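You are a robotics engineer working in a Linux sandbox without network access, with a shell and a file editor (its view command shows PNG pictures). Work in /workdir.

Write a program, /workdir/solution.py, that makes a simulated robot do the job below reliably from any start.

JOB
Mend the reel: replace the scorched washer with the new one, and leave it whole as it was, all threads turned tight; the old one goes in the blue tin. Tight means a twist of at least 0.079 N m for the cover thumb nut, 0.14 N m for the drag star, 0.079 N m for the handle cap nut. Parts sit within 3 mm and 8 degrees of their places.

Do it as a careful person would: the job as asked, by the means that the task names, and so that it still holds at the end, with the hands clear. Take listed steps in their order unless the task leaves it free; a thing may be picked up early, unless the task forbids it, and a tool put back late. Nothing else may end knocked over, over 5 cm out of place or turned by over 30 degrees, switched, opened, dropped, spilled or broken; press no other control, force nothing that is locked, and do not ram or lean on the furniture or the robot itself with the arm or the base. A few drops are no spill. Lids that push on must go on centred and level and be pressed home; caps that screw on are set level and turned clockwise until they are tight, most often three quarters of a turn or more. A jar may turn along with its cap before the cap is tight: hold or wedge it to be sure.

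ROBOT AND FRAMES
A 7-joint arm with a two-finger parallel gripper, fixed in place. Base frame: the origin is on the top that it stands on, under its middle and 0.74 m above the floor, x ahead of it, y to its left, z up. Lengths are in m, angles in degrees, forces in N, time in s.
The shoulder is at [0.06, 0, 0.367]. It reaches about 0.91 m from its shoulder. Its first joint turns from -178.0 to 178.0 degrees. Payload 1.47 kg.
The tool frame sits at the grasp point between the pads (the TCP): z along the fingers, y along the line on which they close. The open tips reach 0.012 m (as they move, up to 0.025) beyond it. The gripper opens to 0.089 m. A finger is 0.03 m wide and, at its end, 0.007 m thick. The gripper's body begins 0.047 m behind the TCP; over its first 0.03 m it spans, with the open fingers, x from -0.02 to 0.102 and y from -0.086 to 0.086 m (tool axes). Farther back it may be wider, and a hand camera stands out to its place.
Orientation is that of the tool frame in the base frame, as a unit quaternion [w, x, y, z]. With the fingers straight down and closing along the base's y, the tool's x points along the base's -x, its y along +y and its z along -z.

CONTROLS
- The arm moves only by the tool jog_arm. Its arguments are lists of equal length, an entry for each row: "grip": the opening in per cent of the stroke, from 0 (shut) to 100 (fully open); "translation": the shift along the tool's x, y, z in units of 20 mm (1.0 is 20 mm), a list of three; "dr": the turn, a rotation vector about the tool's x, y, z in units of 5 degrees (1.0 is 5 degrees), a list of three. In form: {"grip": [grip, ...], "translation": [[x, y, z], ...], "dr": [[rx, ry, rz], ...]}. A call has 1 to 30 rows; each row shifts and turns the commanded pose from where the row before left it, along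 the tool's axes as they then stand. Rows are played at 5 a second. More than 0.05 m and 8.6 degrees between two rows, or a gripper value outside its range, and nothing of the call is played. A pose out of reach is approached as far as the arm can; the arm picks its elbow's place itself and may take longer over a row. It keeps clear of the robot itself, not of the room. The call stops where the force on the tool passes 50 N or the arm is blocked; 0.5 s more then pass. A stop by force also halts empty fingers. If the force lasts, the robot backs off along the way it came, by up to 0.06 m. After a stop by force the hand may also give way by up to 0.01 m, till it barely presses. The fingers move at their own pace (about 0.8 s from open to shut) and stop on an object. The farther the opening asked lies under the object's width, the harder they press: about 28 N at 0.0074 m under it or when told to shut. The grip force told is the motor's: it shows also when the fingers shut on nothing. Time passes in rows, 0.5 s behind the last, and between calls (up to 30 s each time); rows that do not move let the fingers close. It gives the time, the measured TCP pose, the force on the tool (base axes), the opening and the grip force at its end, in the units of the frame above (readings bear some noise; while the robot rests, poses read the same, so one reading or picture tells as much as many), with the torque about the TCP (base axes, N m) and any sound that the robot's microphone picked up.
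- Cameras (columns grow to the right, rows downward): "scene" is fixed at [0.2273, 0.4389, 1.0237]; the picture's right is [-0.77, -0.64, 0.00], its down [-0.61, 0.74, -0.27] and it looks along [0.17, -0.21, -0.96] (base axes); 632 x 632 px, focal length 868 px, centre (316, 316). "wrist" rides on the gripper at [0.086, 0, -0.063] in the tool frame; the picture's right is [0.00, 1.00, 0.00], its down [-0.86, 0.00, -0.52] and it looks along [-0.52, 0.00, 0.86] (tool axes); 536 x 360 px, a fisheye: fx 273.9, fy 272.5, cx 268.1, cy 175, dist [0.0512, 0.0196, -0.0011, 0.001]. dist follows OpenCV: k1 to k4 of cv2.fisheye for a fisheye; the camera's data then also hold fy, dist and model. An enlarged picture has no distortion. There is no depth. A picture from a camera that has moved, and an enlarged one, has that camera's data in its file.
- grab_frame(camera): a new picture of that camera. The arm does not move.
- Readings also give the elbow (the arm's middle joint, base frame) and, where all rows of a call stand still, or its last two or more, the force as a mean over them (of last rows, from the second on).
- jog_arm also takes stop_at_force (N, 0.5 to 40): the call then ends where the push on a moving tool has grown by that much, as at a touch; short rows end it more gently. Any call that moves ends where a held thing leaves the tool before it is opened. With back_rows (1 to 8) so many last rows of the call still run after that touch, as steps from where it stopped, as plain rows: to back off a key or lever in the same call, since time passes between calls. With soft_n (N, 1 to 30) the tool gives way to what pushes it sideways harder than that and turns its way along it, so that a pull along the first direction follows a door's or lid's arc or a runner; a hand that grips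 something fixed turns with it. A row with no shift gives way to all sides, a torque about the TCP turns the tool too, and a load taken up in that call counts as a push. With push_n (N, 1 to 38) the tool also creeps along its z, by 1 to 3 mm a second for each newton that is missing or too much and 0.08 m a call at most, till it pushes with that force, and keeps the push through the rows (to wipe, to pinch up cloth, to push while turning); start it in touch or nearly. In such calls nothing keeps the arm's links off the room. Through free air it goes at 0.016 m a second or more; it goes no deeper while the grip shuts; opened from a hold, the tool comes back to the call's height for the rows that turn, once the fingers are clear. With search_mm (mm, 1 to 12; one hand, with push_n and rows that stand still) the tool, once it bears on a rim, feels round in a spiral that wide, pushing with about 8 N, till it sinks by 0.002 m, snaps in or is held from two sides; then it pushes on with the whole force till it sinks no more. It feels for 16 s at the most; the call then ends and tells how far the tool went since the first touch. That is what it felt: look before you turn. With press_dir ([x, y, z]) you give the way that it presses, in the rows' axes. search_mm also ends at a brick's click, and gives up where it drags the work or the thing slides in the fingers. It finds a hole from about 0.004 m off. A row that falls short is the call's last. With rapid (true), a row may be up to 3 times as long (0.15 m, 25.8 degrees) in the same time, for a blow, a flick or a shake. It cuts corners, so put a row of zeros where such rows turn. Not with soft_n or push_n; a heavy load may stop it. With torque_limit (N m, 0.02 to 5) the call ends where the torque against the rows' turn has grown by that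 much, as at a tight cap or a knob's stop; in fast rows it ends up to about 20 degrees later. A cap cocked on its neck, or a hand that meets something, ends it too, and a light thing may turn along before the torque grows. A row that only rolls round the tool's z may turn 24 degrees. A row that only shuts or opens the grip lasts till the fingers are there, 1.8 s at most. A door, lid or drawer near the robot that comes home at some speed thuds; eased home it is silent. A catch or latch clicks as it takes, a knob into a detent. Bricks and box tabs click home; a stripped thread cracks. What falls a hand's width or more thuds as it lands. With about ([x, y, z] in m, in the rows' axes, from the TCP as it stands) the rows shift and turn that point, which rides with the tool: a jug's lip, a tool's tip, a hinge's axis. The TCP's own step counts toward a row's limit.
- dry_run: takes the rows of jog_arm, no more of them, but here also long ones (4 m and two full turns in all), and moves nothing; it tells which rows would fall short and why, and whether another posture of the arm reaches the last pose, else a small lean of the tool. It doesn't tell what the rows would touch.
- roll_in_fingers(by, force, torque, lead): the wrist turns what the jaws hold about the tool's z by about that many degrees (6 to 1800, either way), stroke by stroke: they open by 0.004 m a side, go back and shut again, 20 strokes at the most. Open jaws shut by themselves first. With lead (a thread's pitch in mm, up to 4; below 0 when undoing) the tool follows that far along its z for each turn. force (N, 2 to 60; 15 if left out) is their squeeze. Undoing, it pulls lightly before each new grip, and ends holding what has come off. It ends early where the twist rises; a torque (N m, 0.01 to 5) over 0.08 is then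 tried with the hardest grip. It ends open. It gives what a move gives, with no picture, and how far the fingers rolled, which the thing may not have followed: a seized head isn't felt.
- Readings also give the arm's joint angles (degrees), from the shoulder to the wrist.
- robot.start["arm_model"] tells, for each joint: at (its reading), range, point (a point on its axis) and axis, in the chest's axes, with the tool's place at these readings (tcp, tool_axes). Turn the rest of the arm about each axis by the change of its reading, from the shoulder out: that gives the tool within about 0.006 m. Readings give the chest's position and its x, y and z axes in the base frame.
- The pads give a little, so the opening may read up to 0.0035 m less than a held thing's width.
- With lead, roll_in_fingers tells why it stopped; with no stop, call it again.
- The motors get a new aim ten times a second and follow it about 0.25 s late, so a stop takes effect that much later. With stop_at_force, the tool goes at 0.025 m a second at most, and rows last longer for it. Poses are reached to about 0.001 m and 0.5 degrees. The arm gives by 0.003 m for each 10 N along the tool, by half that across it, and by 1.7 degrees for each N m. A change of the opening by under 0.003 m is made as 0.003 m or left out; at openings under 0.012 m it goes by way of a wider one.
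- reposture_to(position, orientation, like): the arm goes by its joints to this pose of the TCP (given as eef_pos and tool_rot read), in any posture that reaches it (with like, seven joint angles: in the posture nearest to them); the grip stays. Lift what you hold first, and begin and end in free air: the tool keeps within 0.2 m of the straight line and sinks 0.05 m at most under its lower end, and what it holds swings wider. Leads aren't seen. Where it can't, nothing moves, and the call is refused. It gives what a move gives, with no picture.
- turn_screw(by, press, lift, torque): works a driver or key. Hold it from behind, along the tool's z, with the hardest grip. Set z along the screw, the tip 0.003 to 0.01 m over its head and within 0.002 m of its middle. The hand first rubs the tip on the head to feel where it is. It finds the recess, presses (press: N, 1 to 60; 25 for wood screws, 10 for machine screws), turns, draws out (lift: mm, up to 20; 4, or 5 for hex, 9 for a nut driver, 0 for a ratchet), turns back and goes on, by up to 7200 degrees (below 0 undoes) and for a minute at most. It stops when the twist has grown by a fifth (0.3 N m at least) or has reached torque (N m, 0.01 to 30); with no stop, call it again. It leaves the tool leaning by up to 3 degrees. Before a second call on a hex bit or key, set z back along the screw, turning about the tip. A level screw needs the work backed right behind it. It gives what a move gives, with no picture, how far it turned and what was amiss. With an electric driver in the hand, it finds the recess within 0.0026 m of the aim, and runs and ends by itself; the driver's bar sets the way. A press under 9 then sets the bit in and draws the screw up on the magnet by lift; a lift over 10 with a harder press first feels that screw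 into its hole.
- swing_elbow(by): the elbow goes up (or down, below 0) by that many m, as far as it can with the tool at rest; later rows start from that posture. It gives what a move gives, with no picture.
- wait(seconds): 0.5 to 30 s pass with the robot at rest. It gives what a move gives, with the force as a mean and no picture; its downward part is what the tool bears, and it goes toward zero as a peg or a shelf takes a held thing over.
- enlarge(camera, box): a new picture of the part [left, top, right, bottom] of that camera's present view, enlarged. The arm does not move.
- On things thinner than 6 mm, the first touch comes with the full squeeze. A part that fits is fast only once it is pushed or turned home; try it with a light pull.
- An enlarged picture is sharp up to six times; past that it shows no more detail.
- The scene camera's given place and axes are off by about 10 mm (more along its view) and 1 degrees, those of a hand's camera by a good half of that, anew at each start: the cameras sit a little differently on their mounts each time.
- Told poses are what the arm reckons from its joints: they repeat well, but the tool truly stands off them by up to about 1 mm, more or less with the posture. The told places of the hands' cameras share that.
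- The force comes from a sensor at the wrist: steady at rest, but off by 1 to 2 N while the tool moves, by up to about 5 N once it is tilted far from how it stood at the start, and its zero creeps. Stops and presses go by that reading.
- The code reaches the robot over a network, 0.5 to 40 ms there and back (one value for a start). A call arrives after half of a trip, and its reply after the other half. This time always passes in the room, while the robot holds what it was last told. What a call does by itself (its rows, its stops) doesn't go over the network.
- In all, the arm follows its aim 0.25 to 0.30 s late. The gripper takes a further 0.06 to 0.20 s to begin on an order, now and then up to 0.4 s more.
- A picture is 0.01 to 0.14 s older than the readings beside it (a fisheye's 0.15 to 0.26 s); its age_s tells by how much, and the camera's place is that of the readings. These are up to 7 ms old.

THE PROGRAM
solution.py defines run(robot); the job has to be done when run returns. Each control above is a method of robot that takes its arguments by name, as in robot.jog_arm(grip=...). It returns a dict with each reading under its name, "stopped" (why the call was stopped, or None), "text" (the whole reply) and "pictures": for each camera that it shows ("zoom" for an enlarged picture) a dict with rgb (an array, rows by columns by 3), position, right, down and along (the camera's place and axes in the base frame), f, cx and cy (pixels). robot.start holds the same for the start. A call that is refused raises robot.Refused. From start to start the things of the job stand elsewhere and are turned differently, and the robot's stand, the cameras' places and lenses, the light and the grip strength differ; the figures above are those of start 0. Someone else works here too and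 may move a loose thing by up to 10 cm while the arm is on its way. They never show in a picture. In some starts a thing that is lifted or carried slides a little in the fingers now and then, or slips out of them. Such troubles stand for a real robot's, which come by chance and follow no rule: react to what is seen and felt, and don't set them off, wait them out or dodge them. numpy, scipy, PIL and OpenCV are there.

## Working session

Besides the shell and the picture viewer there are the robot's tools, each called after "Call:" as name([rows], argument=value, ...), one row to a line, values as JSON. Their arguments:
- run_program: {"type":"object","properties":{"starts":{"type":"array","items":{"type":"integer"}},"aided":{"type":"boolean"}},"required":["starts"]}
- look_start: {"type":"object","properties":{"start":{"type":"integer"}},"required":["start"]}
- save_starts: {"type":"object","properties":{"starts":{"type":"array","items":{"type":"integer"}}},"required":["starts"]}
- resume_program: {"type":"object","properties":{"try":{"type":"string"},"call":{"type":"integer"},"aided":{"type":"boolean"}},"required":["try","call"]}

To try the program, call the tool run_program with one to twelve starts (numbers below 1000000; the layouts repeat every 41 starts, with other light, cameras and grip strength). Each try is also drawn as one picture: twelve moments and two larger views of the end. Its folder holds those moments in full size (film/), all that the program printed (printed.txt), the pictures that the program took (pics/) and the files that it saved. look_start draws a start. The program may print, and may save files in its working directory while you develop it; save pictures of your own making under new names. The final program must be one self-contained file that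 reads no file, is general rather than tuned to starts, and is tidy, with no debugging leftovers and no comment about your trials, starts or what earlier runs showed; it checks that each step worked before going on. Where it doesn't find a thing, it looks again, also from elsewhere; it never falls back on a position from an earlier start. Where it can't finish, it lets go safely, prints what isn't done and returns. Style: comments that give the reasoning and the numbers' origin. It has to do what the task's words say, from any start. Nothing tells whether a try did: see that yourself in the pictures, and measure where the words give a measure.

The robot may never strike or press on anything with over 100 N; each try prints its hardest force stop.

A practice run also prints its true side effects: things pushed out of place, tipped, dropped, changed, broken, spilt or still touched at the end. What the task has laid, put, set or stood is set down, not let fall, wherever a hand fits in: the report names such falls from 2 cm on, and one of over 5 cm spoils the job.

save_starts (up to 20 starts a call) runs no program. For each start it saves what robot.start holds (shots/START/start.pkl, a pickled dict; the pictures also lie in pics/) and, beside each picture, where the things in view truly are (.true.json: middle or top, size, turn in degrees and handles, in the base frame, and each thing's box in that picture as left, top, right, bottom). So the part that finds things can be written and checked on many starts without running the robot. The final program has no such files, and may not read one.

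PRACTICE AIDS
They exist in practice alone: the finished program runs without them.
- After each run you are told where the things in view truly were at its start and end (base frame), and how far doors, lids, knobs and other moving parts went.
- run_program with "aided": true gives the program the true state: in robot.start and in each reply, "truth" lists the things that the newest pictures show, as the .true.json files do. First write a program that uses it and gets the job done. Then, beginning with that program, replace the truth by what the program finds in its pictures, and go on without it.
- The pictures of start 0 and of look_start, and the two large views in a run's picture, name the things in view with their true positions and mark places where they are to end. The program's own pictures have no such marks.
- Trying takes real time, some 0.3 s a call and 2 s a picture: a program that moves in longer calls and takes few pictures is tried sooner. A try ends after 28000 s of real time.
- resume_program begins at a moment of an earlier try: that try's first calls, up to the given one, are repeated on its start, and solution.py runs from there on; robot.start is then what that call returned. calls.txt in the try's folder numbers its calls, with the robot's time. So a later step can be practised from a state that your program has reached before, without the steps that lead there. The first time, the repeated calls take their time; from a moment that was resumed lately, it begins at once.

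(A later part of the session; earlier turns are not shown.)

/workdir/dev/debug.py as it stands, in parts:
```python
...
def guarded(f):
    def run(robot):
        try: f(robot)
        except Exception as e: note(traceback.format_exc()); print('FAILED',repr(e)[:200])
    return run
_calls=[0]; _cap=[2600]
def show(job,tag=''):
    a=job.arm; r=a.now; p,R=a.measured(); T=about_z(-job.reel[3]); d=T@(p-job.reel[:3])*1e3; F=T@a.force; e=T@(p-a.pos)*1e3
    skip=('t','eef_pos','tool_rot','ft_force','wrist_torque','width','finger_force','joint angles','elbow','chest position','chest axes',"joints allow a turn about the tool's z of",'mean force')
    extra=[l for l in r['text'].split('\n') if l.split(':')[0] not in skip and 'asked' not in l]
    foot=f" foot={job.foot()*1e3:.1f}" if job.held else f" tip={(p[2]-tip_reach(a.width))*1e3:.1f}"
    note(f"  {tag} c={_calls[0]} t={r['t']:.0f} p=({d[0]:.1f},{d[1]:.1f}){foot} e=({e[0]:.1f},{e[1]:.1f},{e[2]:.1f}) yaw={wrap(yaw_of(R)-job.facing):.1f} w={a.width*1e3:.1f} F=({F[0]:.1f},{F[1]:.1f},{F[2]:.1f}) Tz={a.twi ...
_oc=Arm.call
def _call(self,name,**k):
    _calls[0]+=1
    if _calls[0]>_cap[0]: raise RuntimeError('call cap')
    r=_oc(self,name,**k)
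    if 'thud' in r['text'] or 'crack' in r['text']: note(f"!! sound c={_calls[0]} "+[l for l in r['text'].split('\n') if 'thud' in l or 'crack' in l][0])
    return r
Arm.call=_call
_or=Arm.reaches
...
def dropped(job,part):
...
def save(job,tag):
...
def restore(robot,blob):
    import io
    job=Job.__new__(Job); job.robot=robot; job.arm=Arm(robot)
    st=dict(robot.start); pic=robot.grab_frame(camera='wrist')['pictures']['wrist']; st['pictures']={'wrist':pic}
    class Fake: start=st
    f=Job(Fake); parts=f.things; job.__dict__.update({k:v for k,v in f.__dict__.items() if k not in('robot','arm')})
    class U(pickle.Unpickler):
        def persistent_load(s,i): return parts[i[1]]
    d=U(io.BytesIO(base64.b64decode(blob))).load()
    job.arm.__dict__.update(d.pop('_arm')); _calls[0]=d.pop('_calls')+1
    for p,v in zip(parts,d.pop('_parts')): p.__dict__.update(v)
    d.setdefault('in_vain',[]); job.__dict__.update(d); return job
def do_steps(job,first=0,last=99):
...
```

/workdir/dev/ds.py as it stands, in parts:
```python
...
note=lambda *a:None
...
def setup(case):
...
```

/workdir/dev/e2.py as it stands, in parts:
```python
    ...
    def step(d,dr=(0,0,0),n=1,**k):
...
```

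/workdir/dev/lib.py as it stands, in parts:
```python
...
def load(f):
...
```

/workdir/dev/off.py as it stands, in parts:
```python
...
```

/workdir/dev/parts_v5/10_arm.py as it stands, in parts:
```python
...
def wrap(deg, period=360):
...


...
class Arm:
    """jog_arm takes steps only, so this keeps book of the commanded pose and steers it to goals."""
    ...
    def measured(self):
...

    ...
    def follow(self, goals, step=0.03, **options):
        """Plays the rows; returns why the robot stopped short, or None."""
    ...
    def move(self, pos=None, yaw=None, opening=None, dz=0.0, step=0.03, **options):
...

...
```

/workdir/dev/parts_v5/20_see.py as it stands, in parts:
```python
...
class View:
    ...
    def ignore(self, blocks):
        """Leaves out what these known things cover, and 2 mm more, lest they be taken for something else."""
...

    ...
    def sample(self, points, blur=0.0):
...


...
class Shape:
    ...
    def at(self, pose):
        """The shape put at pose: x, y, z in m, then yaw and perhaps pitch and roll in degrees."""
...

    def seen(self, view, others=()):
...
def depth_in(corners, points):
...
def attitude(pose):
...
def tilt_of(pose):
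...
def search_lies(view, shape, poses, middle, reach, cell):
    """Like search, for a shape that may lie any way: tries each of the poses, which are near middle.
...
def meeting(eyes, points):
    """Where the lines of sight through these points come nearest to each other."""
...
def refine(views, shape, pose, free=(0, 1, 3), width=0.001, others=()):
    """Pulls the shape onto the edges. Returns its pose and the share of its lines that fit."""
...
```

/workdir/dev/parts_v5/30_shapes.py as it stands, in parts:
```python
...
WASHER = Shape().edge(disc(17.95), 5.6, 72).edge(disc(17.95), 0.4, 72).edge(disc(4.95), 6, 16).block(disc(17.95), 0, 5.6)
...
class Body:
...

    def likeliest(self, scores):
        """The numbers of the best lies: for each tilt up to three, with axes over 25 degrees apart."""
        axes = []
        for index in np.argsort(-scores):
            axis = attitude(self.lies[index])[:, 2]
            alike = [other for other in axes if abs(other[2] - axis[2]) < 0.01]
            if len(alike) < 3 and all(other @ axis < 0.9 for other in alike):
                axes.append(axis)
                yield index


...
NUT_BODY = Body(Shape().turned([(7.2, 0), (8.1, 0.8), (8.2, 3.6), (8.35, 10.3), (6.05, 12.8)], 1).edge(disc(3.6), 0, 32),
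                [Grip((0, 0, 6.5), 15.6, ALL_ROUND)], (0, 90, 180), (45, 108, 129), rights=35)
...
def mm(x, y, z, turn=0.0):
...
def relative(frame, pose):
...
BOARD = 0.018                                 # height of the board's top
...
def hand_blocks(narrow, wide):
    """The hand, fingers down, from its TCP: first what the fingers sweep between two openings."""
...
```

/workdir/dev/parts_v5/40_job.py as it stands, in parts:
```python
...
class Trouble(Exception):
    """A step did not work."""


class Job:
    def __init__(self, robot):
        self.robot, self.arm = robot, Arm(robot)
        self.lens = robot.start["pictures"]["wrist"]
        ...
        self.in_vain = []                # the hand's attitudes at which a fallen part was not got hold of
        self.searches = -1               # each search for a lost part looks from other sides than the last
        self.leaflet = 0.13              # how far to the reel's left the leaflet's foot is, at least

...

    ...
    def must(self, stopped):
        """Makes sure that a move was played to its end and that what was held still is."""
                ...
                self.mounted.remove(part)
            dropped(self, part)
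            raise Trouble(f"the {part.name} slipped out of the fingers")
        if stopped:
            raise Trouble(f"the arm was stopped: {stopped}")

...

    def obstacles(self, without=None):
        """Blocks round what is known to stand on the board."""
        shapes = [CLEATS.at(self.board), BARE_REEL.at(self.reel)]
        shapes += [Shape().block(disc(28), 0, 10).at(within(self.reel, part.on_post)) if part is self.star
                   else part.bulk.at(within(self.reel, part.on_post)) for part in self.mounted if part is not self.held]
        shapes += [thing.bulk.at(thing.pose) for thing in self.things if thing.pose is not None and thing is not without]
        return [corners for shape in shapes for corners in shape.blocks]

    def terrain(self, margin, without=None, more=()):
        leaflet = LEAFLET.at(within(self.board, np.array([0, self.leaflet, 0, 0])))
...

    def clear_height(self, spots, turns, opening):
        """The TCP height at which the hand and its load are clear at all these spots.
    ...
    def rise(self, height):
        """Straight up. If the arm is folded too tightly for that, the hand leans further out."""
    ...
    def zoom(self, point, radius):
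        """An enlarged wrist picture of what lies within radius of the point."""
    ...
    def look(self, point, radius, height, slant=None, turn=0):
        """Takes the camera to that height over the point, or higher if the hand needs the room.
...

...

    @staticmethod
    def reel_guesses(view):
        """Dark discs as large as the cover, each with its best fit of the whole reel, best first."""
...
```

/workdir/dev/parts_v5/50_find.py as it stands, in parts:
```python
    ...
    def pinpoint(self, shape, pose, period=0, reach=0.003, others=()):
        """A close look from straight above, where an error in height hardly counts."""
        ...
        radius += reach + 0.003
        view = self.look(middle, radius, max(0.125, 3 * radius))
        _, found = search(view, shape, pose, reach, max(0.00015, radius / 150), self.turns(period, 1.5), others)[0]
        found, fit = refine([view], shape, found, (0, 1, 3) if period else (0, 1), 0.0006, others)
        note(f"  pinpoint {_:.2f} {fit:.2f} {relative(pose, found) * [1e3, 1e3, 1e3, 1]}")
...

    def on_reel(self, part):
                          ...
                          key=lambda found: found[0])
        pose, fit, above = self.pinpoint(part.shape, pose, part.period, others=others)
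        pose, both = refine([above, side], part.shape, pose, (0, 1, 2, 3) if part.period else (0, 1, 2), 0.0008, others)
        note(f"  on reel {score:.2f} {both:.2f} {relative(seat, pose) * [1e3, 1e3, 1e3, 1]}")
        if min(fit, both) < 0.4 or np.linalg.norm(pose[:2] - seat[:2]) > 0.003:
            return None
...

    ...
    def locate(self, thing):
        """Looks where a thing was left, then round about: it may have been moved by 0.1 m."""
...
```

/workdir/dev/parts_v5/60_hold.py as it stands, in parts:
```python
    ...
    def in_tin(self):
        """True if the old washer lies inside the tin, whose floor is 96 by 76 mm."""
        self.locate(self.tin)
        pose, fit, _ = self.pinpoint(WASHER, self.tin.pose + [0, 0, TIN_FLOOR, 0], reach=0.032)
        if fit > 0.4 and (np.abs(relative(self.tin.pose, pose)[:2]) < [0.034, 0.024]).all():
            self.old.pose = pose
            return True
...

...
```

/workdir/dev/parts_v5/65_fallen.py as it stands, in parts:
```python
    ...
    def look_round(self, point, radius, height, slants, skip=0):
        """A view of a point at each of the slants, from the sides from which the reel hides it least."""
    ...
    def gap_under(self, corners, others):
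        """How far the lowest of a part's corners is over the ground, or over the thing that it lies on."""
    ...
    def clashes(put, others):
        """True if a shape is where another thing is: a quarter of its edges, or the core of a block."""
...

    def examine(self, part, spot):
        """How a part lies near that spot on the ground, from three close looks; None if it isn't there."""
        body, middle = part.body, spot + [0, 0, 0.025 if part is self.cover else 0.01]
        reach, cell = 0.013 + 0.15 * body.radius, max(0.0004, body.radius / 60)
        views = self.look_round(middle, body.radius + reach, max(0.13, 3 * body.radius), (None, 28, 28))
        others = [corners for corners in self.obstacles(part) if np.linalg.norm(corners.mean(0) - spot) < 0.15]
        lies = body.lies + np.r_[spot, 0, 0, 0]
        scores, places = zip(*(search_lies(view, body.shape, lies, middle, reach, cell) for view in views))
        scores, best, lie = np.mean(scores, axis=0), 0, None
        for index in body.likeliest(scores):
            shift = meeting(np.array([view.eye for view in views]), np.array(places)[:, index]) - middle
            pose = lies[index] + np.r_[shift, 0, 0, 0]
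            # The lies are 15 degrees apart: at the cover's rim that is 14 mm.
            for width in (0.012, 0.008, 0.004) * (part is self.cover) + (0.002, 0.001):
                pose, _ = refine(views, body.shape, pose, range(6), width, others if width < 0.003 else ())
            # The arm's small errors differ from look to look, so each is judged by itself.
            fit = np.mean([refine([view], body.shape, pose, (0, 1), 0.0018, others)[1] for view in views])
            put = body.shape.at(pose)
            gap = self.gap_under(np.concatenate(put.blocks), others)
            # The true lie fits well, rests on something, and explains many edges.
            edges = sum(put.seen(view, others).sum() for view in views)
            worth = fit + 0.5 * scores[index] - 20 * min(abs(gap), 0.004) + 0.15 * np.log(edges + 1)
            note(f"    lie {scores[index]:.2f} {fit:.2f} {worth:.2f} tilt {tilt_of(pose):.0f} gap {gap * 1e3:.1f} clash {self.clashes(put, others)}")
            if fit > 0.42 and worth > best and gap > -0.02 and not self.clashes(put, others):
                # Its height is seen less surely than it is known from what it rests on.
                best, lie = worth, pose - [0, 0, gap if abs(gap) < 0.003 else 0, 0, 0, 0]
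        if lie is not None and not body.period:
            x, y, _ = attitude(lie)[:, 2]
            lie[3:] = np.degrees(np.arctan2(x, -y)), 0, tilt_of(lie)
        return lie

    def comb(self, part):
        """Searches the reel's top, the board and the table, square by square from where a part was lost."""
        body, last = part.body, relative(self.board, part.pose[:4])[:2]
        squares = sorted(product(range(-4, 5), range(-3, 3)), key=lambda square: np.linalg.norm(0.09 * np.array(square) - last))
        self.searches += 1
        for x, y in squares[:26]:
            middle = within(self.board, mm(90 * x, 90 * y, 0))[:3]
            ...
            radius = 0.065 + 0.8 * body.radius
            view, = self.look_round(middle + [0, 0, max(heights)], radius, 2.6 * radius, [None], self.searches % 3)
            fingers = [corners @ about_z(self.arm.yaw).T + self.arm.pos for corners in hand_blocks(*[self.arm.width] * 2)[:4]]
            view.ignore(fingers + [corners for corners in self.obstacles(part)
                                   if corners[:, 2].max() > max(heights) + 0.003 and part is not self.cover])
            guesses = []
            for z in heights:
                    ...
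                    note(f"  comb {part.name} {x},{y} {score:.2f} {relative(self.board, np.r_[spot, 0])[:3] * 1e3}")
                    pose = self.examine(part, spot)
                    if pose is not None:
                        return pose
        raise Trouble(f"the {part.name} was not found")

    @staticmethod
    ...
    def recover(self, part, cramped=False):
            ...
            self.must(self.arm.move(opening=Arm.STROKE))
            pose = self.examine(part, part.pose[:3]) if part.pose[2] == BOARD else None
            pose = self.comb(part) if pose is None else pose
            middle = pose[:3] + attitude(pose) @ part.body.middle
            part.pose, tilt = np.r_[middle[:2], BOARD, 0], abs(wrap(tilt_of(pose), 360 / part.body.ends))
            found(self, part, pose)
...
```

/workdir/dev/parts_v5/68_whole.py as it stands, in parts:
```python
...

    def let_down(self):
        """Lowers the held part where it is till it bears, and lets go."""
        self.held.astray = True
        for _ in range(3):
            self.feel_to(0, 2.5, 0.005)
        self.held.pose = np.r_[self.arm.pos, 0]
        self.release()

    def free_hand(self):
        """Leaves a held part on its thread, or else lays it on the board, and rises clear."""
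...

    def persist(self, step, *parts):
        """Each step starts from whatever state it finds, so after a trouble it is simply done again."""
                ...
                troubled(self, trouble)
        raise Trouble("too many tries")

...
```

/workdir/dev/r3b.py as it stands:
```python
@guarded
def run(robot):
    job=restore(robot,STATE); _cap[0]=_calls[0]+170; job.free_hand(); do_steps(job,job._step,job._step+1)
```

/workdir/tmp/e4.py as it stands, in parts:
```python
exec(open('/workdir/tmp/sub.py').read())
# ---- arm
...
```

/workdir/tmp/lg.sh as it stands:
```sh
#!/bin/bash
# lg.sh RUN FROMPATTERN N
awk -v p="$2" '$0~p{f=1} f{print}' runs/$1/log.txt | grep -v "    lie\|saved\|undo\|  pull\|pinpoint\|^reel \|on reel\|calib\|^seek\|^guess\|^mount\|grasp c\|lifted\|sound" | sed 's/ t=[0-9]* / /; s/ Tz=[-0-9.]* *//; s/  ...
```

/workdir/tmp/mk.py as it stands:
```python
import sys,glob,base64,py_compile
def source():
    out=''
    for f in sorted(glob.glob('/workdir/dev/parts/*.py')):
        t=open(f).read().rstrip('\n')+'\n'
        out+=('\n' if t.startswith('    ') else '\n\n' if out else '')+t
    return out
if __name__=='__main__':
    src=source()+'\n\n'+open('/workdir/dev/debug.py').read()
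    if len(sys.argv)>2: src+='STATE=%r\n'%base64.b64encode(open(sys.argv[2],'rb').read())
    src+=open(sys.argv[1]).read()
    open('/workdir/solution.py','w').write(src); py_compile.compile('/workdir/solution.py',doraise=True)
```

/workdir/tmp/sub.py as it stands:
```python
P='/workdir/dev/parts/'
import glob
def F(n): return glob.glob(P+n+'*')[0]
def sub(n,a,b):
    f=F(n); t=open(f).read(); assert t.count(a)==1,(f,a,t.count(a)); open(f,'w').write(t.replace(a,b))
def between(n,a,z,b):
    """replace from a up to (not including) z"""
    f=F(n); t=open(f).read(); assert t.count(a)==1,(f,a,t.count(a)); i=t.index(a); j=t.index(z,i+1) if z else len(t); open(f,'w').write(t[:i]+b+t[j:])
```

View /workdir/tmp/a.png

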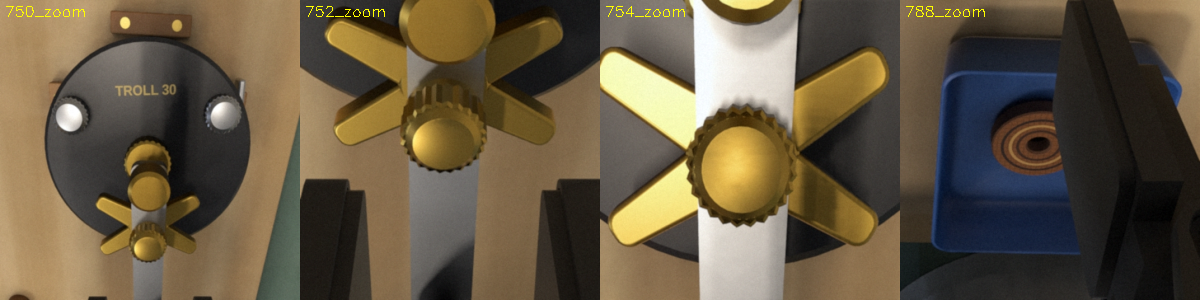

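```bash
cd /workdir && f() { grep -v "saved\|  lie" runs/041_start$1/log.txt | grep -B$3 -A$4 -m1 "$2" | sed 's/ t=[0-9]* / /; s/  */ /g' | cut -c1-135; echo; }; f 74 "TROUBLE the cover is not on" 12 6; f 79 "TROUBLE the cover is not down" 13 8; f 78 "TROUBLE the thread" 24 0; grep "^place" runs/041_start70/log.txt
```

```text
 pull 0.002 0.6
 pull 0.003 0.6
 pull 0.004 0.1
 pull 0.005 0.1
 lifted False c=433 p=(-22.2,-36.0) foot=123.0 e=(-0.5,0.1,0.9) yaw=123.8 w=15.6 F=(-0.1,-0.1,0.0) Tz=0.02 
place cover thumb nut [ -0.092 -0.124 0.018 129.159]
 set True 1.0 c=436 p=(-101.3,-114.4) foot=19.0 e=(0.3,-0.1,0.0) yaw=123.7 w=15.3 F=(0.1,-0.2,0.3) Tz=0.02 
 pinpoint 0.69 0.72 [1.557 0.506 0. 0. ]
== 8 take off the cover
reel 0.77 0.73 [-0.176 -0.152 0. -0.294]
 pinpoint 0.83 0.27 [ 0.406 -0.248 0. 0.623]
 on reel 0.81 0.75 [ 0.086 0.02 0.008 -0.067]
 !! TROUBLE the cover is not on its post c=446 p=(39.0,-1.1) tip=203.6 e=(0.3,-0.2,-0.3) yaw=0.2 w=24.3 F=(0.3,-0.3,-0.1) Tz=0.02 
reel 0.76 0.72 [ 0.179 0.137 0. -0.003]
 pinpoint 0.84 0.86 [0.317 0.236 0. 0.036]
 on reel 0.81 0.69 [-0.243 -0.172 0.107 0.033]
 grasp c=456 p=(-0.2,0.1) tip=109.4 e=(0.1,0.2,0.3) yaw=-0.0 w=21.9 F=(-0.0,-0.9,0.7) Tz=0.03 
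 lifted False c=457 p=(-0.1,-0.6) foot=160.0 e=(0.1,-0.5,0.0) yaw=-0.0 w=21.9 F=(0.0,0.0,-0.8) Tz=0.02 
place cover [0.154 0.002 0.018 5.191]

 on reel 0.88 0.73 [0.02 0.136 0.457 0. ]
== 11 put on the cover
reel 0.82 0.84 [ 0.383 0.166 0. -0.042]
 pinpoint 0.76 0.88 [-0.478 -0.033 0. 0. ]
 pinpoint 0.95 0.89 [-0.144 0.018 0. 0.033]
 between 0.86 0.80 [-0.009 -0.06 0. -0.269 -0.224] | 0.78 [-0.156 -0.06 -0.082]
 grasp c=366 p=(152.4,-7.8) tip=42.8 e=(-0.5,-0.0,-0.2) yaw=1.1 w=22.0 F=(0.0,-0.5,0.4) Tz=0.03 
 between 0.86 0.75 [ 0.258 -1.129 0. -0.125 -0.014] | 0.76 [ 0.144 -1.119 -0.269]
 over c=369 p=(-0.5,-0.8) foot=156.1 e=(0.1,0.4,0.1) yaw=0.1 w=22.0 F=(-0.2,-0.3,-0.8) Tz=0.03 
 down c=372 p=(-0.5,-1.3) foot=84.2 e=(0.1,-0.2,0.0) yaw=0.1 w=22.0 F=(-0.6,-0.0,0.3) Tz=0.01 
reel 0.78 0.72 [-0.52 -0.333 0. -0.177]
 pinpoint 0.82 0.26 [ 0.497 -0.045 0. 0.235]
 on reel 0.82 0.78 [ 0.098 -0.042 -0.046 -0.099]
 !! TROUBLE the cover is not down on its seat c=380 p=(45.5,-1.4) tip=199.6 e=(0.3,-0.1,-0.6) yaw=0.3 w=30.0 F=(-0.4,-0.3,-0.3) Tz=0.02
reel 0.78 0.72 [-0.053 -0.209 0. 0.035]
 pinpoint 0.85 0.83 [0.192 0.182 0. 0.07 ]
 on reel 0.84 0.75 [ 0.064 0.162 0.226 -0.034]
== 12 put on the cover thumb nut
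reel 0.78 0.70 [ 0.085 0.173 0. -0.098]
 pinpoint 0.83 0.92 [0.096 0.194 0. 0. ]
 pinpoint 0.75 0.91 [ 0.101 -0.191 0. 0. ]
 between 0.62 0.84 [ 1.009 -0.005 0. 0. 0.812] | 0.87 [ 0.564 0.078 -0.608]

 over c=398 p=(-22.2,-36.2) foot=117.5 e=(0.4,0.3,-0.6) yaw=120.0 w=15.3 F=(-0.0,0.5,-1.0) Tz=-0.02 
 down c=399 p=(-22.3,-36.4) foot=113.0 e=(0.3,0.1,0.0) yaw=120.0 w=15.3 F=(-0.1,0.1,-0.8) Tz=-0.01 
 started c=401 p=(-22.4,-37.4) foot=112.5 e=(-0.3,-1.2,1.0) yaw=-60.0 w=15.3 F=(-1.2,-3.4,-1.1) Tz=-0.02 
 pull 0.001 0.4
 pull 0.002 1.0
 pull 0.003 0.0
 pull 0.004 0.0
 pull 0.005 0.0
 down c=408 p=(-22.1,-36.4) foot=112.7 e=(-0.2,0.1,0.0) yaw=119.7 w=15.3 F=(-0.0,0.4,-0.9) Tz=-0.02 
 started c=410 p=(-22.3,-37.6) foot=112.4 e=(-0.2,-1.4,1.2) yaw=-60.0 w=15.3 F=(-1.0,-2.9,-1.3) Tz=-0.01 
 pull 0.001 0.2
 pull 0.002 -1.0
 pull 0.003 -0.6
 pull 0.004 0.0
 pull 0.005 0.0
 down c=417 p=(-22.2,-36.4) foot=112.9 e=(-0.2,0.1,0.0) yaw=119.7 w=15.3 F=(-0.2,0.1,-1.0) Tz=-0.02 
 started c=419 p=(-22.4,-37.3) foot=112.6 e=(-0.3,-1.1,1.2) yaw=-60.1 w=15.3 F=(-1.5,-2.9,-1.4) Tz=-0.02 
 pull 0.001 0.3
 pull 0.002 -0.8
 pull 0.003 0.2
 pull 0.004 0.2
 pull 0.005 0.3
 down c=426 p=(-22.0,-36.5) foot=113.7 e=(-0.1,-0.0,-0.0) yaw=119.7 w=15.3 F=(-0.5,0.2,-0.7) Tz=-0.02 
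 down c=427 p=(-22.4,-37.0) foot=110.7 e=(-0.4,-0.5,-0.0) yaw=119.7 w=15.3 F=(-2.4,-0.5,-0.4) Tz=-0.02 
 !! TROUBLE the thread of the cover thumb nut does not take c=427 p=(-22.4,-37.0) foot=110.7 e=(-0.4,-0.5,-0.0) yaw=119.7 w=15.3 F=(-2.

place handle cap nut [ 0.088 -0.124  0.018 35.998]
place handle [ 0.048 -0.148  0.018  0.173]
place drag star [ -0.032  -0.136   0.018 120.06 ]
place sleeve [0.16  0.08  0.018 4.291]
place cover thumb nut [  0.064  -0.094   0.018 124.304]
place cover thumb nut [ -0.092  -0.124   0.018 124.073]
place cover [0.154 0.002 0.018 4.387]
```

```bash
cd /workdir && cat > tmp/e5.py <<'EOF'
exec(open('/workdir/tmp/sub.py').read())
sub('40','''            dropped(self, part)
''','''            dropped(self, part)
            # The jaws may have closed on the post instead, and would lift the reel by it.
            self.arm.move(opening=part.wide)
''')
sub('40','''    def terrain(self, margin''','''    def finger_blocks(self):
        pos, rot = self.arm.measured()
        return [corners * [1, -1, -1] @ rot.T + pos for corners in hand_blocks(self.arm.width, self.arm.width)[:4]]

    def terrain(self, margin''')
sub('50','''        view = self.look(middle, radius, max(0.125, 3 * radius))
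''','''        view = self.look(middle, radius, max(0.125, 3 * radius))
        others = [*others, *self.finger_blocks()]
''')
sub('50','''        pose, fit, above = self.pinpoint(part.shape, pose, part.period, others=others)
        pose, both = refine(''','''        pose, _, above = self.pinpoint(part.shape, pose, part.period, others=others)
        pose, fit = refine(''')
sub('50','''{score:.2f} {both:.2f} {relative(seat''','''{score:.2f} {fit:.2f} {relative(seat''')
sub('50','''        if min(fit, both) < 0.4 or''','''        if fit < 0.45 or''')
sub('60','''        self.locate(self.tin)
        pose, fit, _ = self.pinpoint(WASHER''','''        self.locate(self.tin)
        # So near the robot the camera can't get right over the tin, and has to look between the fingers.
        self.must(self.arm.move(opening=Arm.STROKE))
        pose, fit, _ = self.pinpoint(WASHER''')
between('65','''    def examine(self, part, spot):''','''    def comb(self, part):''','''    def examine(self, part, spot):
        """How a part lies near that spot on the ground, from three close looks, and how sure that is."""
        body, middle = part.body, spot + [0, 0, 0.025 if part is self.cover else 0.01]
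        reach, cell = 0.013 + 0.15 * body.radius, max(0.0004, body.radius / 60)
        views = self.look_round(middle, body.radius + reach, max(0.13, 3 * body.radius), (None, 28, 28))
        for view in views:
            view.ignore(self.loose_blocks(part))
        others = [corners for corners in self.obstacles(part) if np.linalg.norm(corners.mean(0) - spot) < 0.15]
        lies = body.lies + np.r_[spot, 0, 0, 0]
        scores, places = zip(*(search_lies(view, body.shape, lies, middle, reach, cell) for view in views))
        scores, best, sure, lie = np.mean(scores, axis=0), 0, 0, None
        for index in body.likeliest(scores):
            shift = meeting(np.array([view.eye for view in views]), np.array(places)[:, index]) - middle
            pose = lies[index] + np.r_[shift, 0, 0, 0]
            # The lies are 15 degrees apart: at the cover's rim that is 14 mm.
            for width in (0.012, 0.008, 0.004) * (part is self.cover) + (0.002, 0.001):
                pose, _ = refine(views, body.shape, pose, range(6), width, others if width < 0.003 else ())
            # The arm's small errors differ from look to look, so each is judged by itself.
            fit = np.mean([refine([view], body.shape, pose, (0, 1), 0.0018, others)[1] for view in views])
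            put = body.shape.at(pose)
            gap = self.gap_under(np.concatenate(put.blocks), others)
            # The true lie fits well, rests on something, and explains many edges.
            edges = sum(put.seen(view, others).sum() for view in views)
            worth = fit + 0.5 * scores[index] - 20 * min(abs(gap), 0.004) + 0.15 * np.log(edges + 1)
            note(f"    lie {scores[index]:.2f} {fit:.2f} {worth:.2f} tilt {tilt_of(pose):.0f} gap {gap * 1e3:.1f} clash {self.clashes(put, others)}")
            if fit > 0.42 and worth > best and gap > -0.02 and not self.clashes(put, others):
                best, sure = worth, fit + scores[index] - 20 * min(abs(gap), 0.007)
                # Its height is seen less surely than it is known from what it rests on.
                lie = pose - [0, 0, gap if abs(gap) < 0.003 else 0, 0, 0, 0]
        if lie is not None and not body.period:
            x, y, _ = attitude(lie)[:, 2]
            lie[3:] = np.degrees(np.arctan2(x, -y)), 0, tilt_of(lie)
        return sure, lie

''')
sub('40','''        shapes += [thing.bulk.at(thing.pose) for thing in self.things if thing.pose is not None and thing is not without]
        return [corners for shape in shapes for corners in shape.blocks]
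''','''        return [corners for shape in shapes for corners in shape.blocks] + self.loose_blocks(without)

    def loose_blocks(self, without):
        return [corners for thing in self.things if thing.pose is not None and thing is not without
                for corners in thing.bulk.at(thing.pose).blocks]
''')
EOF
python3 tmp/e5.py; cat > dev/ds4.py <<'EOF'
# runs the real examine on recorded views
exec(open('/workdir/dev/ds.py').read().split("if __name__")[0])
def cases41(pat):
    out=[]
    for d in sorted(glob.glob(f'/workdir/runs/{pat}')):
        zs=sorted(int(os.path.basename(f).split('_')[0]) for f in glob.glob(d+'/pics/*zoom.png'))
        es=[int(l.split()[0]) for l in open(d+'/calls.txt') if 'enlarge' in l]
        for l in open(d+'/log.txt'):
            m=re.match(r'FOUND (.*) c=(\d+) .* tilt (\d+) base \[(.*)\]',l)
            if m and os.path.exists(f'{d}/state_f{m.group(2)}.pkl'):
                c=int(m.group(2)); out.append((d,c,m.group(1),int(m.group(3)),[z for z,e in zip(zs,es) if e<=c][-3:],np.array(m.group(4).split(),float)))
    return out
def one(case):
    job,part,views,spot=setup(case); job.look_round=lambda *a,**k:views
    if case[5][2]<.015 and case[2]=='handle': spot[2]=0
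    sure,lie=job.examine(part,spot); return sure,(None if lie is None else round(tilt_of(lie)))
if __name__=='__main__':
    R=pickle.load(open('tmp/ds34.pkl','rb')); UP={24,26,27,28,29,31,34,36,52,77,84,86}; NONE={6,7}
    cs=[c for c,_ in R]; c2=cases41('041_*')
    with Pool(2) as p: out=p.map(one,cs+c2,1)
    by={}
    for i,(c,(s,t)) in enumerate(zip(cs,out)):
        want=0 if i in UP else c[3]; per=180 if c[2]=='sleeve' else 360
        if i in NONE or t is None or abs(abs(wrap(t,per))-abs(wrap(want,per)))>9: print('odd',i,c[2],want,t,round(s,2))
        else: by.setdefault(c[2].split()[-1],[]).append(round(float(s),2))
    for k,v in by.items(): print(k,len(v),sorted(v)[:7],'median',np.median(v))
    for c,(s,t) in zip(c2,out[len(cs):]): print(c[0][-2:],c[1],c[2][-8:],c[3],'->',t,round(s,2),end=' | ')
EOF
time python3 dev/ds4.py
```

```text
odd 6 handle cap nut 132 None 0
odd 7 handle cap nut 108 None 0
odd 75 cover thumb nut 1 None 0
odd 90 handle 82 None 0
nut 51 [0.97, 0.99, 1.01, 1.02, 1.03, 1.05, 1.06] median 1.15
star 16 [1.16, 1.18, 1.21, 1.22, 1.25, 1.26, 1.26] median 1.2850000000000001
sleeve 8 [0.86, 1.2, 1.22, 1.24, 1.25, 1.25, 1.31] median 1.245
handle 17 [1.28, 1.3, 1.32, 1.34, 1.36, 1.36, 1.38] median 1.41
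70 567 rag star 1 -> 1 1.26 | 70 575 rag star 1 -> 1 1.32 | 70 602 rag star 0 -> 0 1.42 | 71 192 handle 76 -> 76 0.87 | 71 219 handle 82 -> 82 1.52 | 71 248 handle 1 -> 1 1.25 | 71 780  cap nut 176 -> 1 1.29 | 71 826  cap nut 3 -> 4 1.2 | 71 852  cap nut 3 -> 1 1.32 | 73 422 cover 0 -> 0 1.55 | 74 548 cover 0 -> 0 1.5 | 75 710 d washer 89 -> 89 0.61 | 76 517 d washer 86 -> None 0 | 76 551 d washer 62 -> 63 0.73 | 76 576 d washer 86 -> 86 0.75 | 76 602 d washer 61 -> 89 0.82 | 77 422 humb nut 5 -> 4 0.77 | 77 443 humb nut 108 -> None 0 | 77 467 humb nut 111 -> None 0 | 77 490 humb nut 110 -> None 0 | 77 514 humb nut 111 -> None 0 | 77 527 humb nut 116 -> None 0 | 77 540 humb nut 104 -> None 0 | 77 563 humb nut 110 -> None 0 | 77 576 humb nut 112 -> None 0 | 
real	7m33.120s
user	14m47.655s
sys	0m1.720s
```

```bash
cd /workdir && awk '/DROP handle cap/{f=1} f' runs/041_start71/log.txt | grep -v saved | awk '!/  lie/ || $3>0.5' | sed 's/ t=[0-9]* / /; s/  */ /g' | cut -c1-110 | head -22; cat > tmp/d9.py <<'EOF'
exec(open('/workdir/dev/ds4.py').read().split("if __name__ == xx")[0].replace("if __name__=='__main__':\n    R=","if 0:\n    R="))
R=pickle.load(open('tmp/ds34.pkl','rb')); ims=[]
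for i in (75,90):
    case=R[i][0]; print(case[:4],case[5]); L=[]; note=L.append; one(case); print('\n'.join(sorted(L,key=lambda l:-float(l.split()[2]))[:3]))
    job,part,views,spot=setup(case)
    for v in views[:2]:
        v.ignore(job.loose_blocks(part)); im=v.picture['rgb'][...,::-1].copy(); im[v.open==0]//=2; ims.append(cv2.resize(im,(280,280)))
cv2.imwrite('tmp/a.png',np.hstack(ims))
EOF
python3 tmp/d9.py
```

```text
 !! DROP handle cap nut at [ 0.092 -0.108 0.081 -92.175] c=809 p=(90.5,-111.9) tip=76.2 e=(0.0,0.0,0.0) yaw=60
 !! TROUBLE the handle cap nut slipped out of the fingers c=809 p=(90.5,-111.9) tip=76.2 e=(0.0,0.0,0.0) yaw=6
reel 0.84 0.88 [-0.091 -0.029 0. -0.013]
 pinpoint 0.74 0.92 [-0.173 -0.216 0. 0. ]
 comb handle cap nut 1,-1 0.81 [ 99.899 -89.992 18. ]
 lie 0.68 0.58 1.87 tilt 3 gap -0.7 clash False
 lie 0.54 0.51 1.69 tilt 35 gap -2.6 clash False
 lie 0.52 0.51 1.69 tilt 39 gap -2.6 clash False
 lie 0.51 0.51 1.73 tilt 176 gap -1.5 clash False
 lie 0.35 0.52 1.62 tilt 88 gap -1.6 clash False
FOUND handle cap nut c=826 [ 99.015 -89.265 24.739] tilt 3 base [ 0.299 -0.353 0.025]
 between 0.15 0.37 [ 5.82 2.901 0. 0. -1.093] | 0.36 [6.273 3.044 0.522]
 !! TROUBLE the handle cap nut is no longer where it was c=830 p=(99.4,-84.6) tip=37.0 e=(-0.5,0.0,0.2) yaw=96
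reel 0.82 0.83 [0.141 0.031 0. 0. ]
 pinpoint 0.73 0.91 [-0.381 -0.293 0. 0. ]
 comb handle cap nut 1,-1 0.59 [ 19.72 -97.977 18. ]
 lie 0.64 0.58 1.85 tilt 3 gap -1.0 clash False
 lie 0.54 0.55 1.73 tilt 33 gap -2.8 clash False
 lie 0.51 0.51 1.64 tilt 44 gap -3.6 clash False
 lie 0.49 0.54 1.74 tilt 176 gap -1.6 clash False
 lie 0.35 0.52 1.59 tilt 92 gap -2.7 clash False
FOUND handle cap nut c=852 [ 12.869 -100.337 24.753] tilt 3 base [ 0.368 -0.406 0.025]
('/workdir/runs/034_start5', 424, 'cover thumb nut', 1) [0.385 0.318 0.024]
    lie 0.20 0.23 1.04 tilt 49 gap -12.4 clash False
    lie 0.16 0.22 0.98 tilt 127 gap -7.7 clash True
    lie 0.20 0.21 0.95 tilt 38 gap -8.4 clash True
('/workdir/runs/034_start9', 300, 'handle', 82) [ 0.364 -0.36   0.029]
    lie 0.70 0.82 2.18 tilt 82 gap 0.0 clash True
    lie 0.32 0.28 1.44 tilt 1 gap -2.7 clash False
    lie 0.25 0.28 1.31 tilt 87 gap -5.6 clash False
```

View /workdir/tmp/a.png

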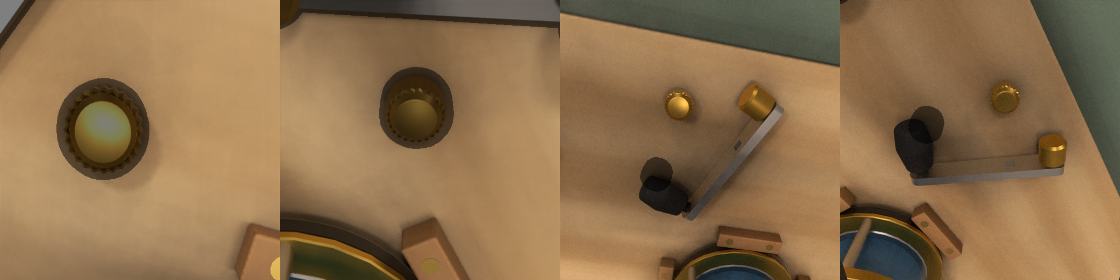

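```bash
cd /workdir && cat > tmp/e6.py <<'EOF'
exec(open('/workdir/tmp/sub.py').read())
sub('40','''    def obstacles(self, without=None):
        """Blocks round what is known to stand on the board."""
''','''    def reel_blocks(self):
''')
sub('40','''        return [corners for shape in shapes for corners in shape.blocks] + self.loose_blocks(without)
''','''        return [corners for shape in shapes for corners in shape.blocks]
''')
sub('40','''    def finger_blocks(self):''','''    def obstacles(self, without=None):
        return self.reel_blocks() + self.loose_blocks(without)

    def finger_blocks(self):''')
between('65','''    @staticmethod
    def clashes(''','''    def examine(self''','''    def possible(self, part, put, gap, views):
        """Rules out a lie that floats, reaches into the reel, or has the wrong colour."""
        if gap < -0.02 or gap > 0.005 and all(depth_in(corners, put.points).max() < -0.003 for corners in self.obstacles(part)):
            return False
        cores = np.array([corners.mean(0) for corners in put.blocks])
        room = np.array([depth_in(corners, core[None])[0] / 2 for corners, core in zip(put.blocks, cores)])
        if any(np.mean(depth_in(corners, put.points) > 0.001) > 0.25 or (depth_in(corners, cores) > -room).any()
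               for corners in self.reel_blocks()):
            return False
        # The nuts differ in colour alone: brass has under half as much blue as red, steel has more.
        red, _, blue = np.exp(np.median([view.sample((put.points + cores[0])[None] / 2) for view in views], axis=(0, 1, 2))) - 25
        note(f"      colour {blue / red:.2f}")
        return part.body is not NUT_BODY or (blue < 0.5 * red) == (part is self.cap)

''')
sub('65',''' clash {self.clashes(put, others)}")
            if fit > 0.42 and worth > best and gap > -0.02 and not self.clashes(put, others):''','''")
            if fit > 0.42 and worth > best and self.possible(part, put, gap, views):''')
sub('65','''    def examine(self, part, spot):''','''    def examine(self, part, spot, again=True):''')
sub('65','''        if lie is not None and not body.period:
            x, y, _ = attitude(lie)[:, 2]
            lie[3:] = np.degrees(np.arctan2(x, -y)), 0, tilt_of(lie)
        return sure, lie
''','''        if lie is None:
            return 0, None
        # A part at the edge of the searched area is easily seen wrong.
        if again and np.linalg.norm(body.middle_at(lie)[:2] - spot[:2]) > 0.5 * reach:
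            return self.examine(part, np.r_[body.middle_at(lie)[:2], spot[2]], again=False)
        if not body.period:
            x, y, _ = attitude(lie)[:, 2]
            lie[3:] = np.degrees(np.arctan2(x, -y)), 0, tilt_of(lie)
        return sure, lie
''')
sub('30','''    def likeliest(self, scores):''','''    def middle_at(self, pose):
        return pose[:3] + attitude(pose) @ self.middle

    def likeliest(self, scores):''')
between('65','''    def comb(self, part):''','''        body, last = part.body''','''    def comb(self, part):
        """Spots where a lost part may lie: first where it was set down, then square by square round there."""
        if part.pose[2] == BOARD:
            yield part.pose[:3]
''')
between('65','''            fingers = [corners @ about_z''','''            guesses = []''','''            view.ignore(self.finger_blocks() + self.loose_blocks(part))
            if part is not self.cover:
                view.ignore([corners for corners in self.reel_blocks() if corners[:, 2].max() > max(heights) + 0.003])
''')
sub('65','''                    pose = self.examine(part, spot)
                    if pose is not None:
                        return pose
        raise Trouble(f"the {part.name} was not found")
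''','''                    yield spot

    def find_lost(self, part):
        """A part in plain view scores over 0.95. A doubtful find counts only if there is no better one."""
        best, lie = 0.8, None
        for spot in self.comb(part):
            sure, pose = self.examine(part, spot)
            note(f"  sure {sure:.2f}")
            if sure > 0.95:
                return pose
            if sure > best:
                best, lie = sure, pose
        if lie is None:
            raise Trouble(f"the {part.name} was not found")
        return lie
''')
sub('65','''            pose = self.examine(part, part.pose[:3]) if part.pose[2] == BOARD else None
            pose = self.comb(part) if pose is None else pose
            middle = pose[:3] + attitude(pose) @ part.body.middle
''','''            pose = self.find_lost(part)
            middle = part.body.middle_at(pose)
''')
EOF
python3 tmp/e6.py; cat > tmp/d10.py <<'EOF'
exec(open('/workdir/dev/ds4.py').read().replace("if __name__=='__main__':\n    R=","if 0:\n    R="))
R=pickle.load(open('tmp/ds34.pkl','rb')); res={}
for i,(case,out) in enumerate(R):
    if 'nut' not in case[2] or i in(6,7): continue
    job,part,views,spot=setup(case); o=max(out,key=lambda o:o['fit']+.5*o['score']); L=[]; note=L.append
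    job.possible(part,part.body.shape.at(o['pose']),0,views); res.setdefault(case[2],[]).append((float(L[0].split()[1]) if L else -1,i))
for k,v in res.items(): print(k,sorted(v)[:5],sorted(v)[-5:])
EOF
python3 tmp/d10.py
```

```text
handle cap nut [(0.22, 44), (0.23, 45), (0.23, 78), (0.23, 87), (0.24, 85)] [(0.28, 68), (0.29, 0), (0.29, 36), (0.29, 59), (0.29, 62)]
cover thumb nut [(0.29, 75), (0.69, 54), (0.76, 53), (0.78, 25), (0.78, 30)] [(0.89, 4), (0.9, 16), (0.91, 17), (0.93, 15), (0.96, 5)]
```

```bash
cd /workdir && cat > tmp/e7.py <<'EOF'
exec(open('/workdir/tmp/sub.py').read())
sub('40','''    """A step did not work."""
''','''    """A step did not work."""


class Hopeless(Exception):
    """A step is not worth another try."""
''')
sub('40','''        self.searches = -1               # each search for a lost part looks from other sides than the last
''','')
sub('65','''    def comb(self, part):''','''    def comb(self, part, side, count):''')
sub('65','''        self.searches += 1
        for x, y in squares[:26]:''','''        for x, y in squares[:count]:''')
sub('65','[None], self.searches % 3)','[None], side)')
between('65','''        best, lie = 0.8, None''','''    @staticmethod
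    def best_release''','''        best, lie = 0.8, None
        for side, count in enumerate((22, 22, 54)):
            for spot in self.comb(part, side, count):
                sure, pose = self.examine(part, spot)
                note(f"  sure {sure:.2f}")
                if sure > 0.95:
                    return pose
                if sure > best:
                    best, lie = sure, pose
            if lie is not None:
                return lie
        raise Hopeless(f"the {part.name} is nowhere to be seen")

''')
sub('68','''        raise Trouble("too many tries")''','''        raise Hopeless("that was the tenth try")''')
open(F('70'),'w').write('''def run(robot):
    job = Job(robot)
    steps = job.steps()
    while steps:
        name, step, *parts = steps[0]
        try:
            job.persist(step, *parts)
        except Hopeless as reason:
            print(f"Could not {name}: {reason}")
            # The reel can be built up even if the old washer is lost; the last step looks for it again.
            if step != job.discard or job.old in job.mounted or len(steps) == 1:
                break
        steps.pop(0)
    try:
        job.persist(job.free_hand)
    except Hopeless:
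        job.let_down()
    print("Not done: " + "; ".join(step[0] for step in steps) if steps else "The reel is mended.")
''')
between('68','''    def let_down(self):''','''    def free_hand(self):''','''    def let_down(self):
        """The last resort: lowers what is held, right where it is, till it bears, and lets go."""
        arm = self.arm
        if self.held:
            arm.move(np.r_[arm.pos[:2], 0], step=0.005, stop_at_force=3)
            arm.move(opening=arm.width + 0.009)
            self.rise(0.25)

''')
EOF
python3 tmp/e7.py; cat > dev/r8.py <<'EOF'
# harness: the whole job, with parts let go at random points of their ways
@guarded
def run(robot):
    job=Job(robot); arm=job.arm; job.persist(job.find_reel); job.persist(job.survey_board)
    rng=np.random.default_rng(int(abs(job.mount[0])*1e7)); plain=Job.travel; armed=[False]
    def travel(job,pos,yaw,opening=None):
        part=job.held
        if not(armed[0] and part and not part.astray): return plain(job,pos,yaw,opening)
        armed[0]=False; pos=np.array(pos[:3])
        z=job.clear_height(np.linspace(arm.pos,pos,60),np.linspace(arm.yaw,yaw,60),0); z=max(z,pos[2],arm.pos[2])
        pts=[arm.pos.copy(),np.r_[arm.pos[:2],z],np.r_[pos[:2],z],pos]; ys=[arm.yaw,arm.yaw,yaw,yaw]; G=[]
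        for i in range(3):
            n=int(np.ceil(max(np.linalg.norm(pts[i+1]-pts[i])/0.03,abs(ys[i+1]-ys[i])/6)-1e-3))
            G+=[(pts[i]+(pts[i+1]-pts[i])*(j+1)/n,ys[i]+(ys[i+1]-ys[i])*(j+1)/n) for j in range(n)]
            if n and i<2: G+=[G[-1]]*2
        k=int(rng.integers(0,len(G))); G=(G+[G[-1]]*2)[:k+3]
        arm.follow([(p,y,0 if i<k else part.span+0.012) for i,(p,y) in enumerate(G)])
        note(f"FALL {part.name} k={k}"); job.must("left the tool")
    Job.travel=travel
    for i,(name,*step) in list(enumerate(job.steps()))[2:]:
        job._step=i; note(f"== {i} {name}"); _cap[0]=_calls[0]+520
        armed[0]=rng.random()<(0.1 if i<9 else 0.5 if i in(9,10,11) else 0.3)
        job.persist(*step); job._step=i+1; save(job,f's{i+1}')
    job.free_hand(); note('DONE')
EOF
python3 - <<'EOF'
t=open('/workdir/dev/debug.py').read()
t=t.replace("d.setdefault('in_vain',[]);","d.setdefault('in_vain',[]); d.pop('searches',0);")
open('/workdir/dev/debug.py','w').write(t)
EOF
python3 tmp/mk.py dev/r3b.py runs/041_start77/state_c395.pkl
```

```text
(no output)
```

Call:
resume_program(try="041_start77", call=395)

```text
start 77: the program ran to its end; ended at 1020 s after 88 calls; force stops 0; side effects: none; picture: runs/042_start77/film.png
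truly, at the start (base frame, m): new washer middle [0.39, 0.04, 0.033], turned 180.0 degrees; reel side cover middle [0.56, -0.075, 0.103], turned 180.0 degrees; drag sleeve middle [0.533, -0.075, 0.112], turned -180.0 degrees; reel handle middle [0.516, -0.075, 0.159], turned 180.0 degrees; cover thumb nut middle [0.582, -0.039, 0.112], turned 180.0 degrees; cover thumb nut middle [0.582, -0.111, 0.112], turned 180.0 degrees; drag star middle [0.533, -0.075, 0.129], turned 180.0 degrees; handle cap nut middle [0.533, -0.075, 0.151], turned 180.0 degrees; tin top [0.26, 0.04, 0.022], turned -180.0 degrees; blue tin middle [0.26, 0.04, 0.029], turned -180.0 degrees; trolling reel frame middle [0.56, -0.077, 0.086], turned 180.0 degrees; reel project board middle [0.56, -0.035, 0.018], turned -180.0 degrees
truly, at the end (base frame, m): new washer middle [0.532, -0.075, 0.097], turned -180.0 degrees; reel side cover middle [0.56, -0.075, 0.103], turned -179.0 degrees; drag sleeve middle [0.395, -0.156, 0.03], turned -180.0 degrees; reel handle middle [0.507, 0.078, 0.039], turned 180.0 degrees; cover thumb nut middle [0.581, -0.039, 0.112], turned 175.0 degrees; cover thumb nut middle [0.651, 0.044, 0.025], turned -174.0 degrees; drag star middle [0.597, 0.061, 0.023], turned 0.0 degrees; handle cap nut middle [0.47, 0.048, 0.025], turned -179.0 degrees; scorched washer middle [0.261, 0.039, 0.025], turned 179.0 degrees; tin top [0.26, 0.04, 0.022], turned 180.0 degrees; trolling reel frame middle [0.559, -0.077, 0.086], turned -179.0 degrees; reel project board middle [0.56, -0.035, 0.018], turned 180.0 degrees; blue tin middle [0.26, 0.04, 0.029], turned 180.0 degrees; reel leaflet middle [0.574, -0.355, 0.133], turned 173.0 degrees
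```

```bash
cd /workdir && tmp/lg.sh 042_start77 . 16
```

```text
== 12 put on the cover thumb nut
 sure 0.00
 comb cover thumb nut 0,-1 0.30 [ -1.43 -145.299 18. ]
 sure 0.00
 comb cover thumb nut 0,-1 0.30 [-30.791 -73.184 18. ]
 colour 0.43
 sure 0.00
 comb cover thumb nut 1,-1 0.55 [ 78.102 -87.194 18. ]
 colour 0.86
 sure 1.12
FOUND cover thumb nut c=433 [ 79.29 -87.544 24.471] tilt 1
 between 0.60 0.75 [ 0.533 -0.4 0. 0. -0.037] | 0.92 [-1.316 -0.268 -1.985]
 between 0.62 0.95 [0.644 0.632 0. 0. 0.136] | 0.85 [ 0.183 0.645 -0.456]
 over c=441 p=(-23.8,-35.0) foot=118.4 e=(-0.8,0.2,0.3) yaw=120.1 w=15.7 F=(-0.3,0.2,0.1)
 down c=442 p=(-23.2,-35.5) foot=110.7 e=(-0.2,-0.3,0.0) yaw=120.1 w=15.7 F=(-0.4,0.2,0.4)
 started c=444 p=(-22.2,-36.3) foot=110.4 e=(-0.7,0.2,1.2) yaw=-60.3 w=15.7 F=(-1.0,-1.0,2.8)
```

```bash
cd /workdir && rm -rf dev/parts_v6 && cp -r dev/parts dev/parts_v6 && python3 tmp/mk.py dev/r8.py
```

```text
(no output)
```

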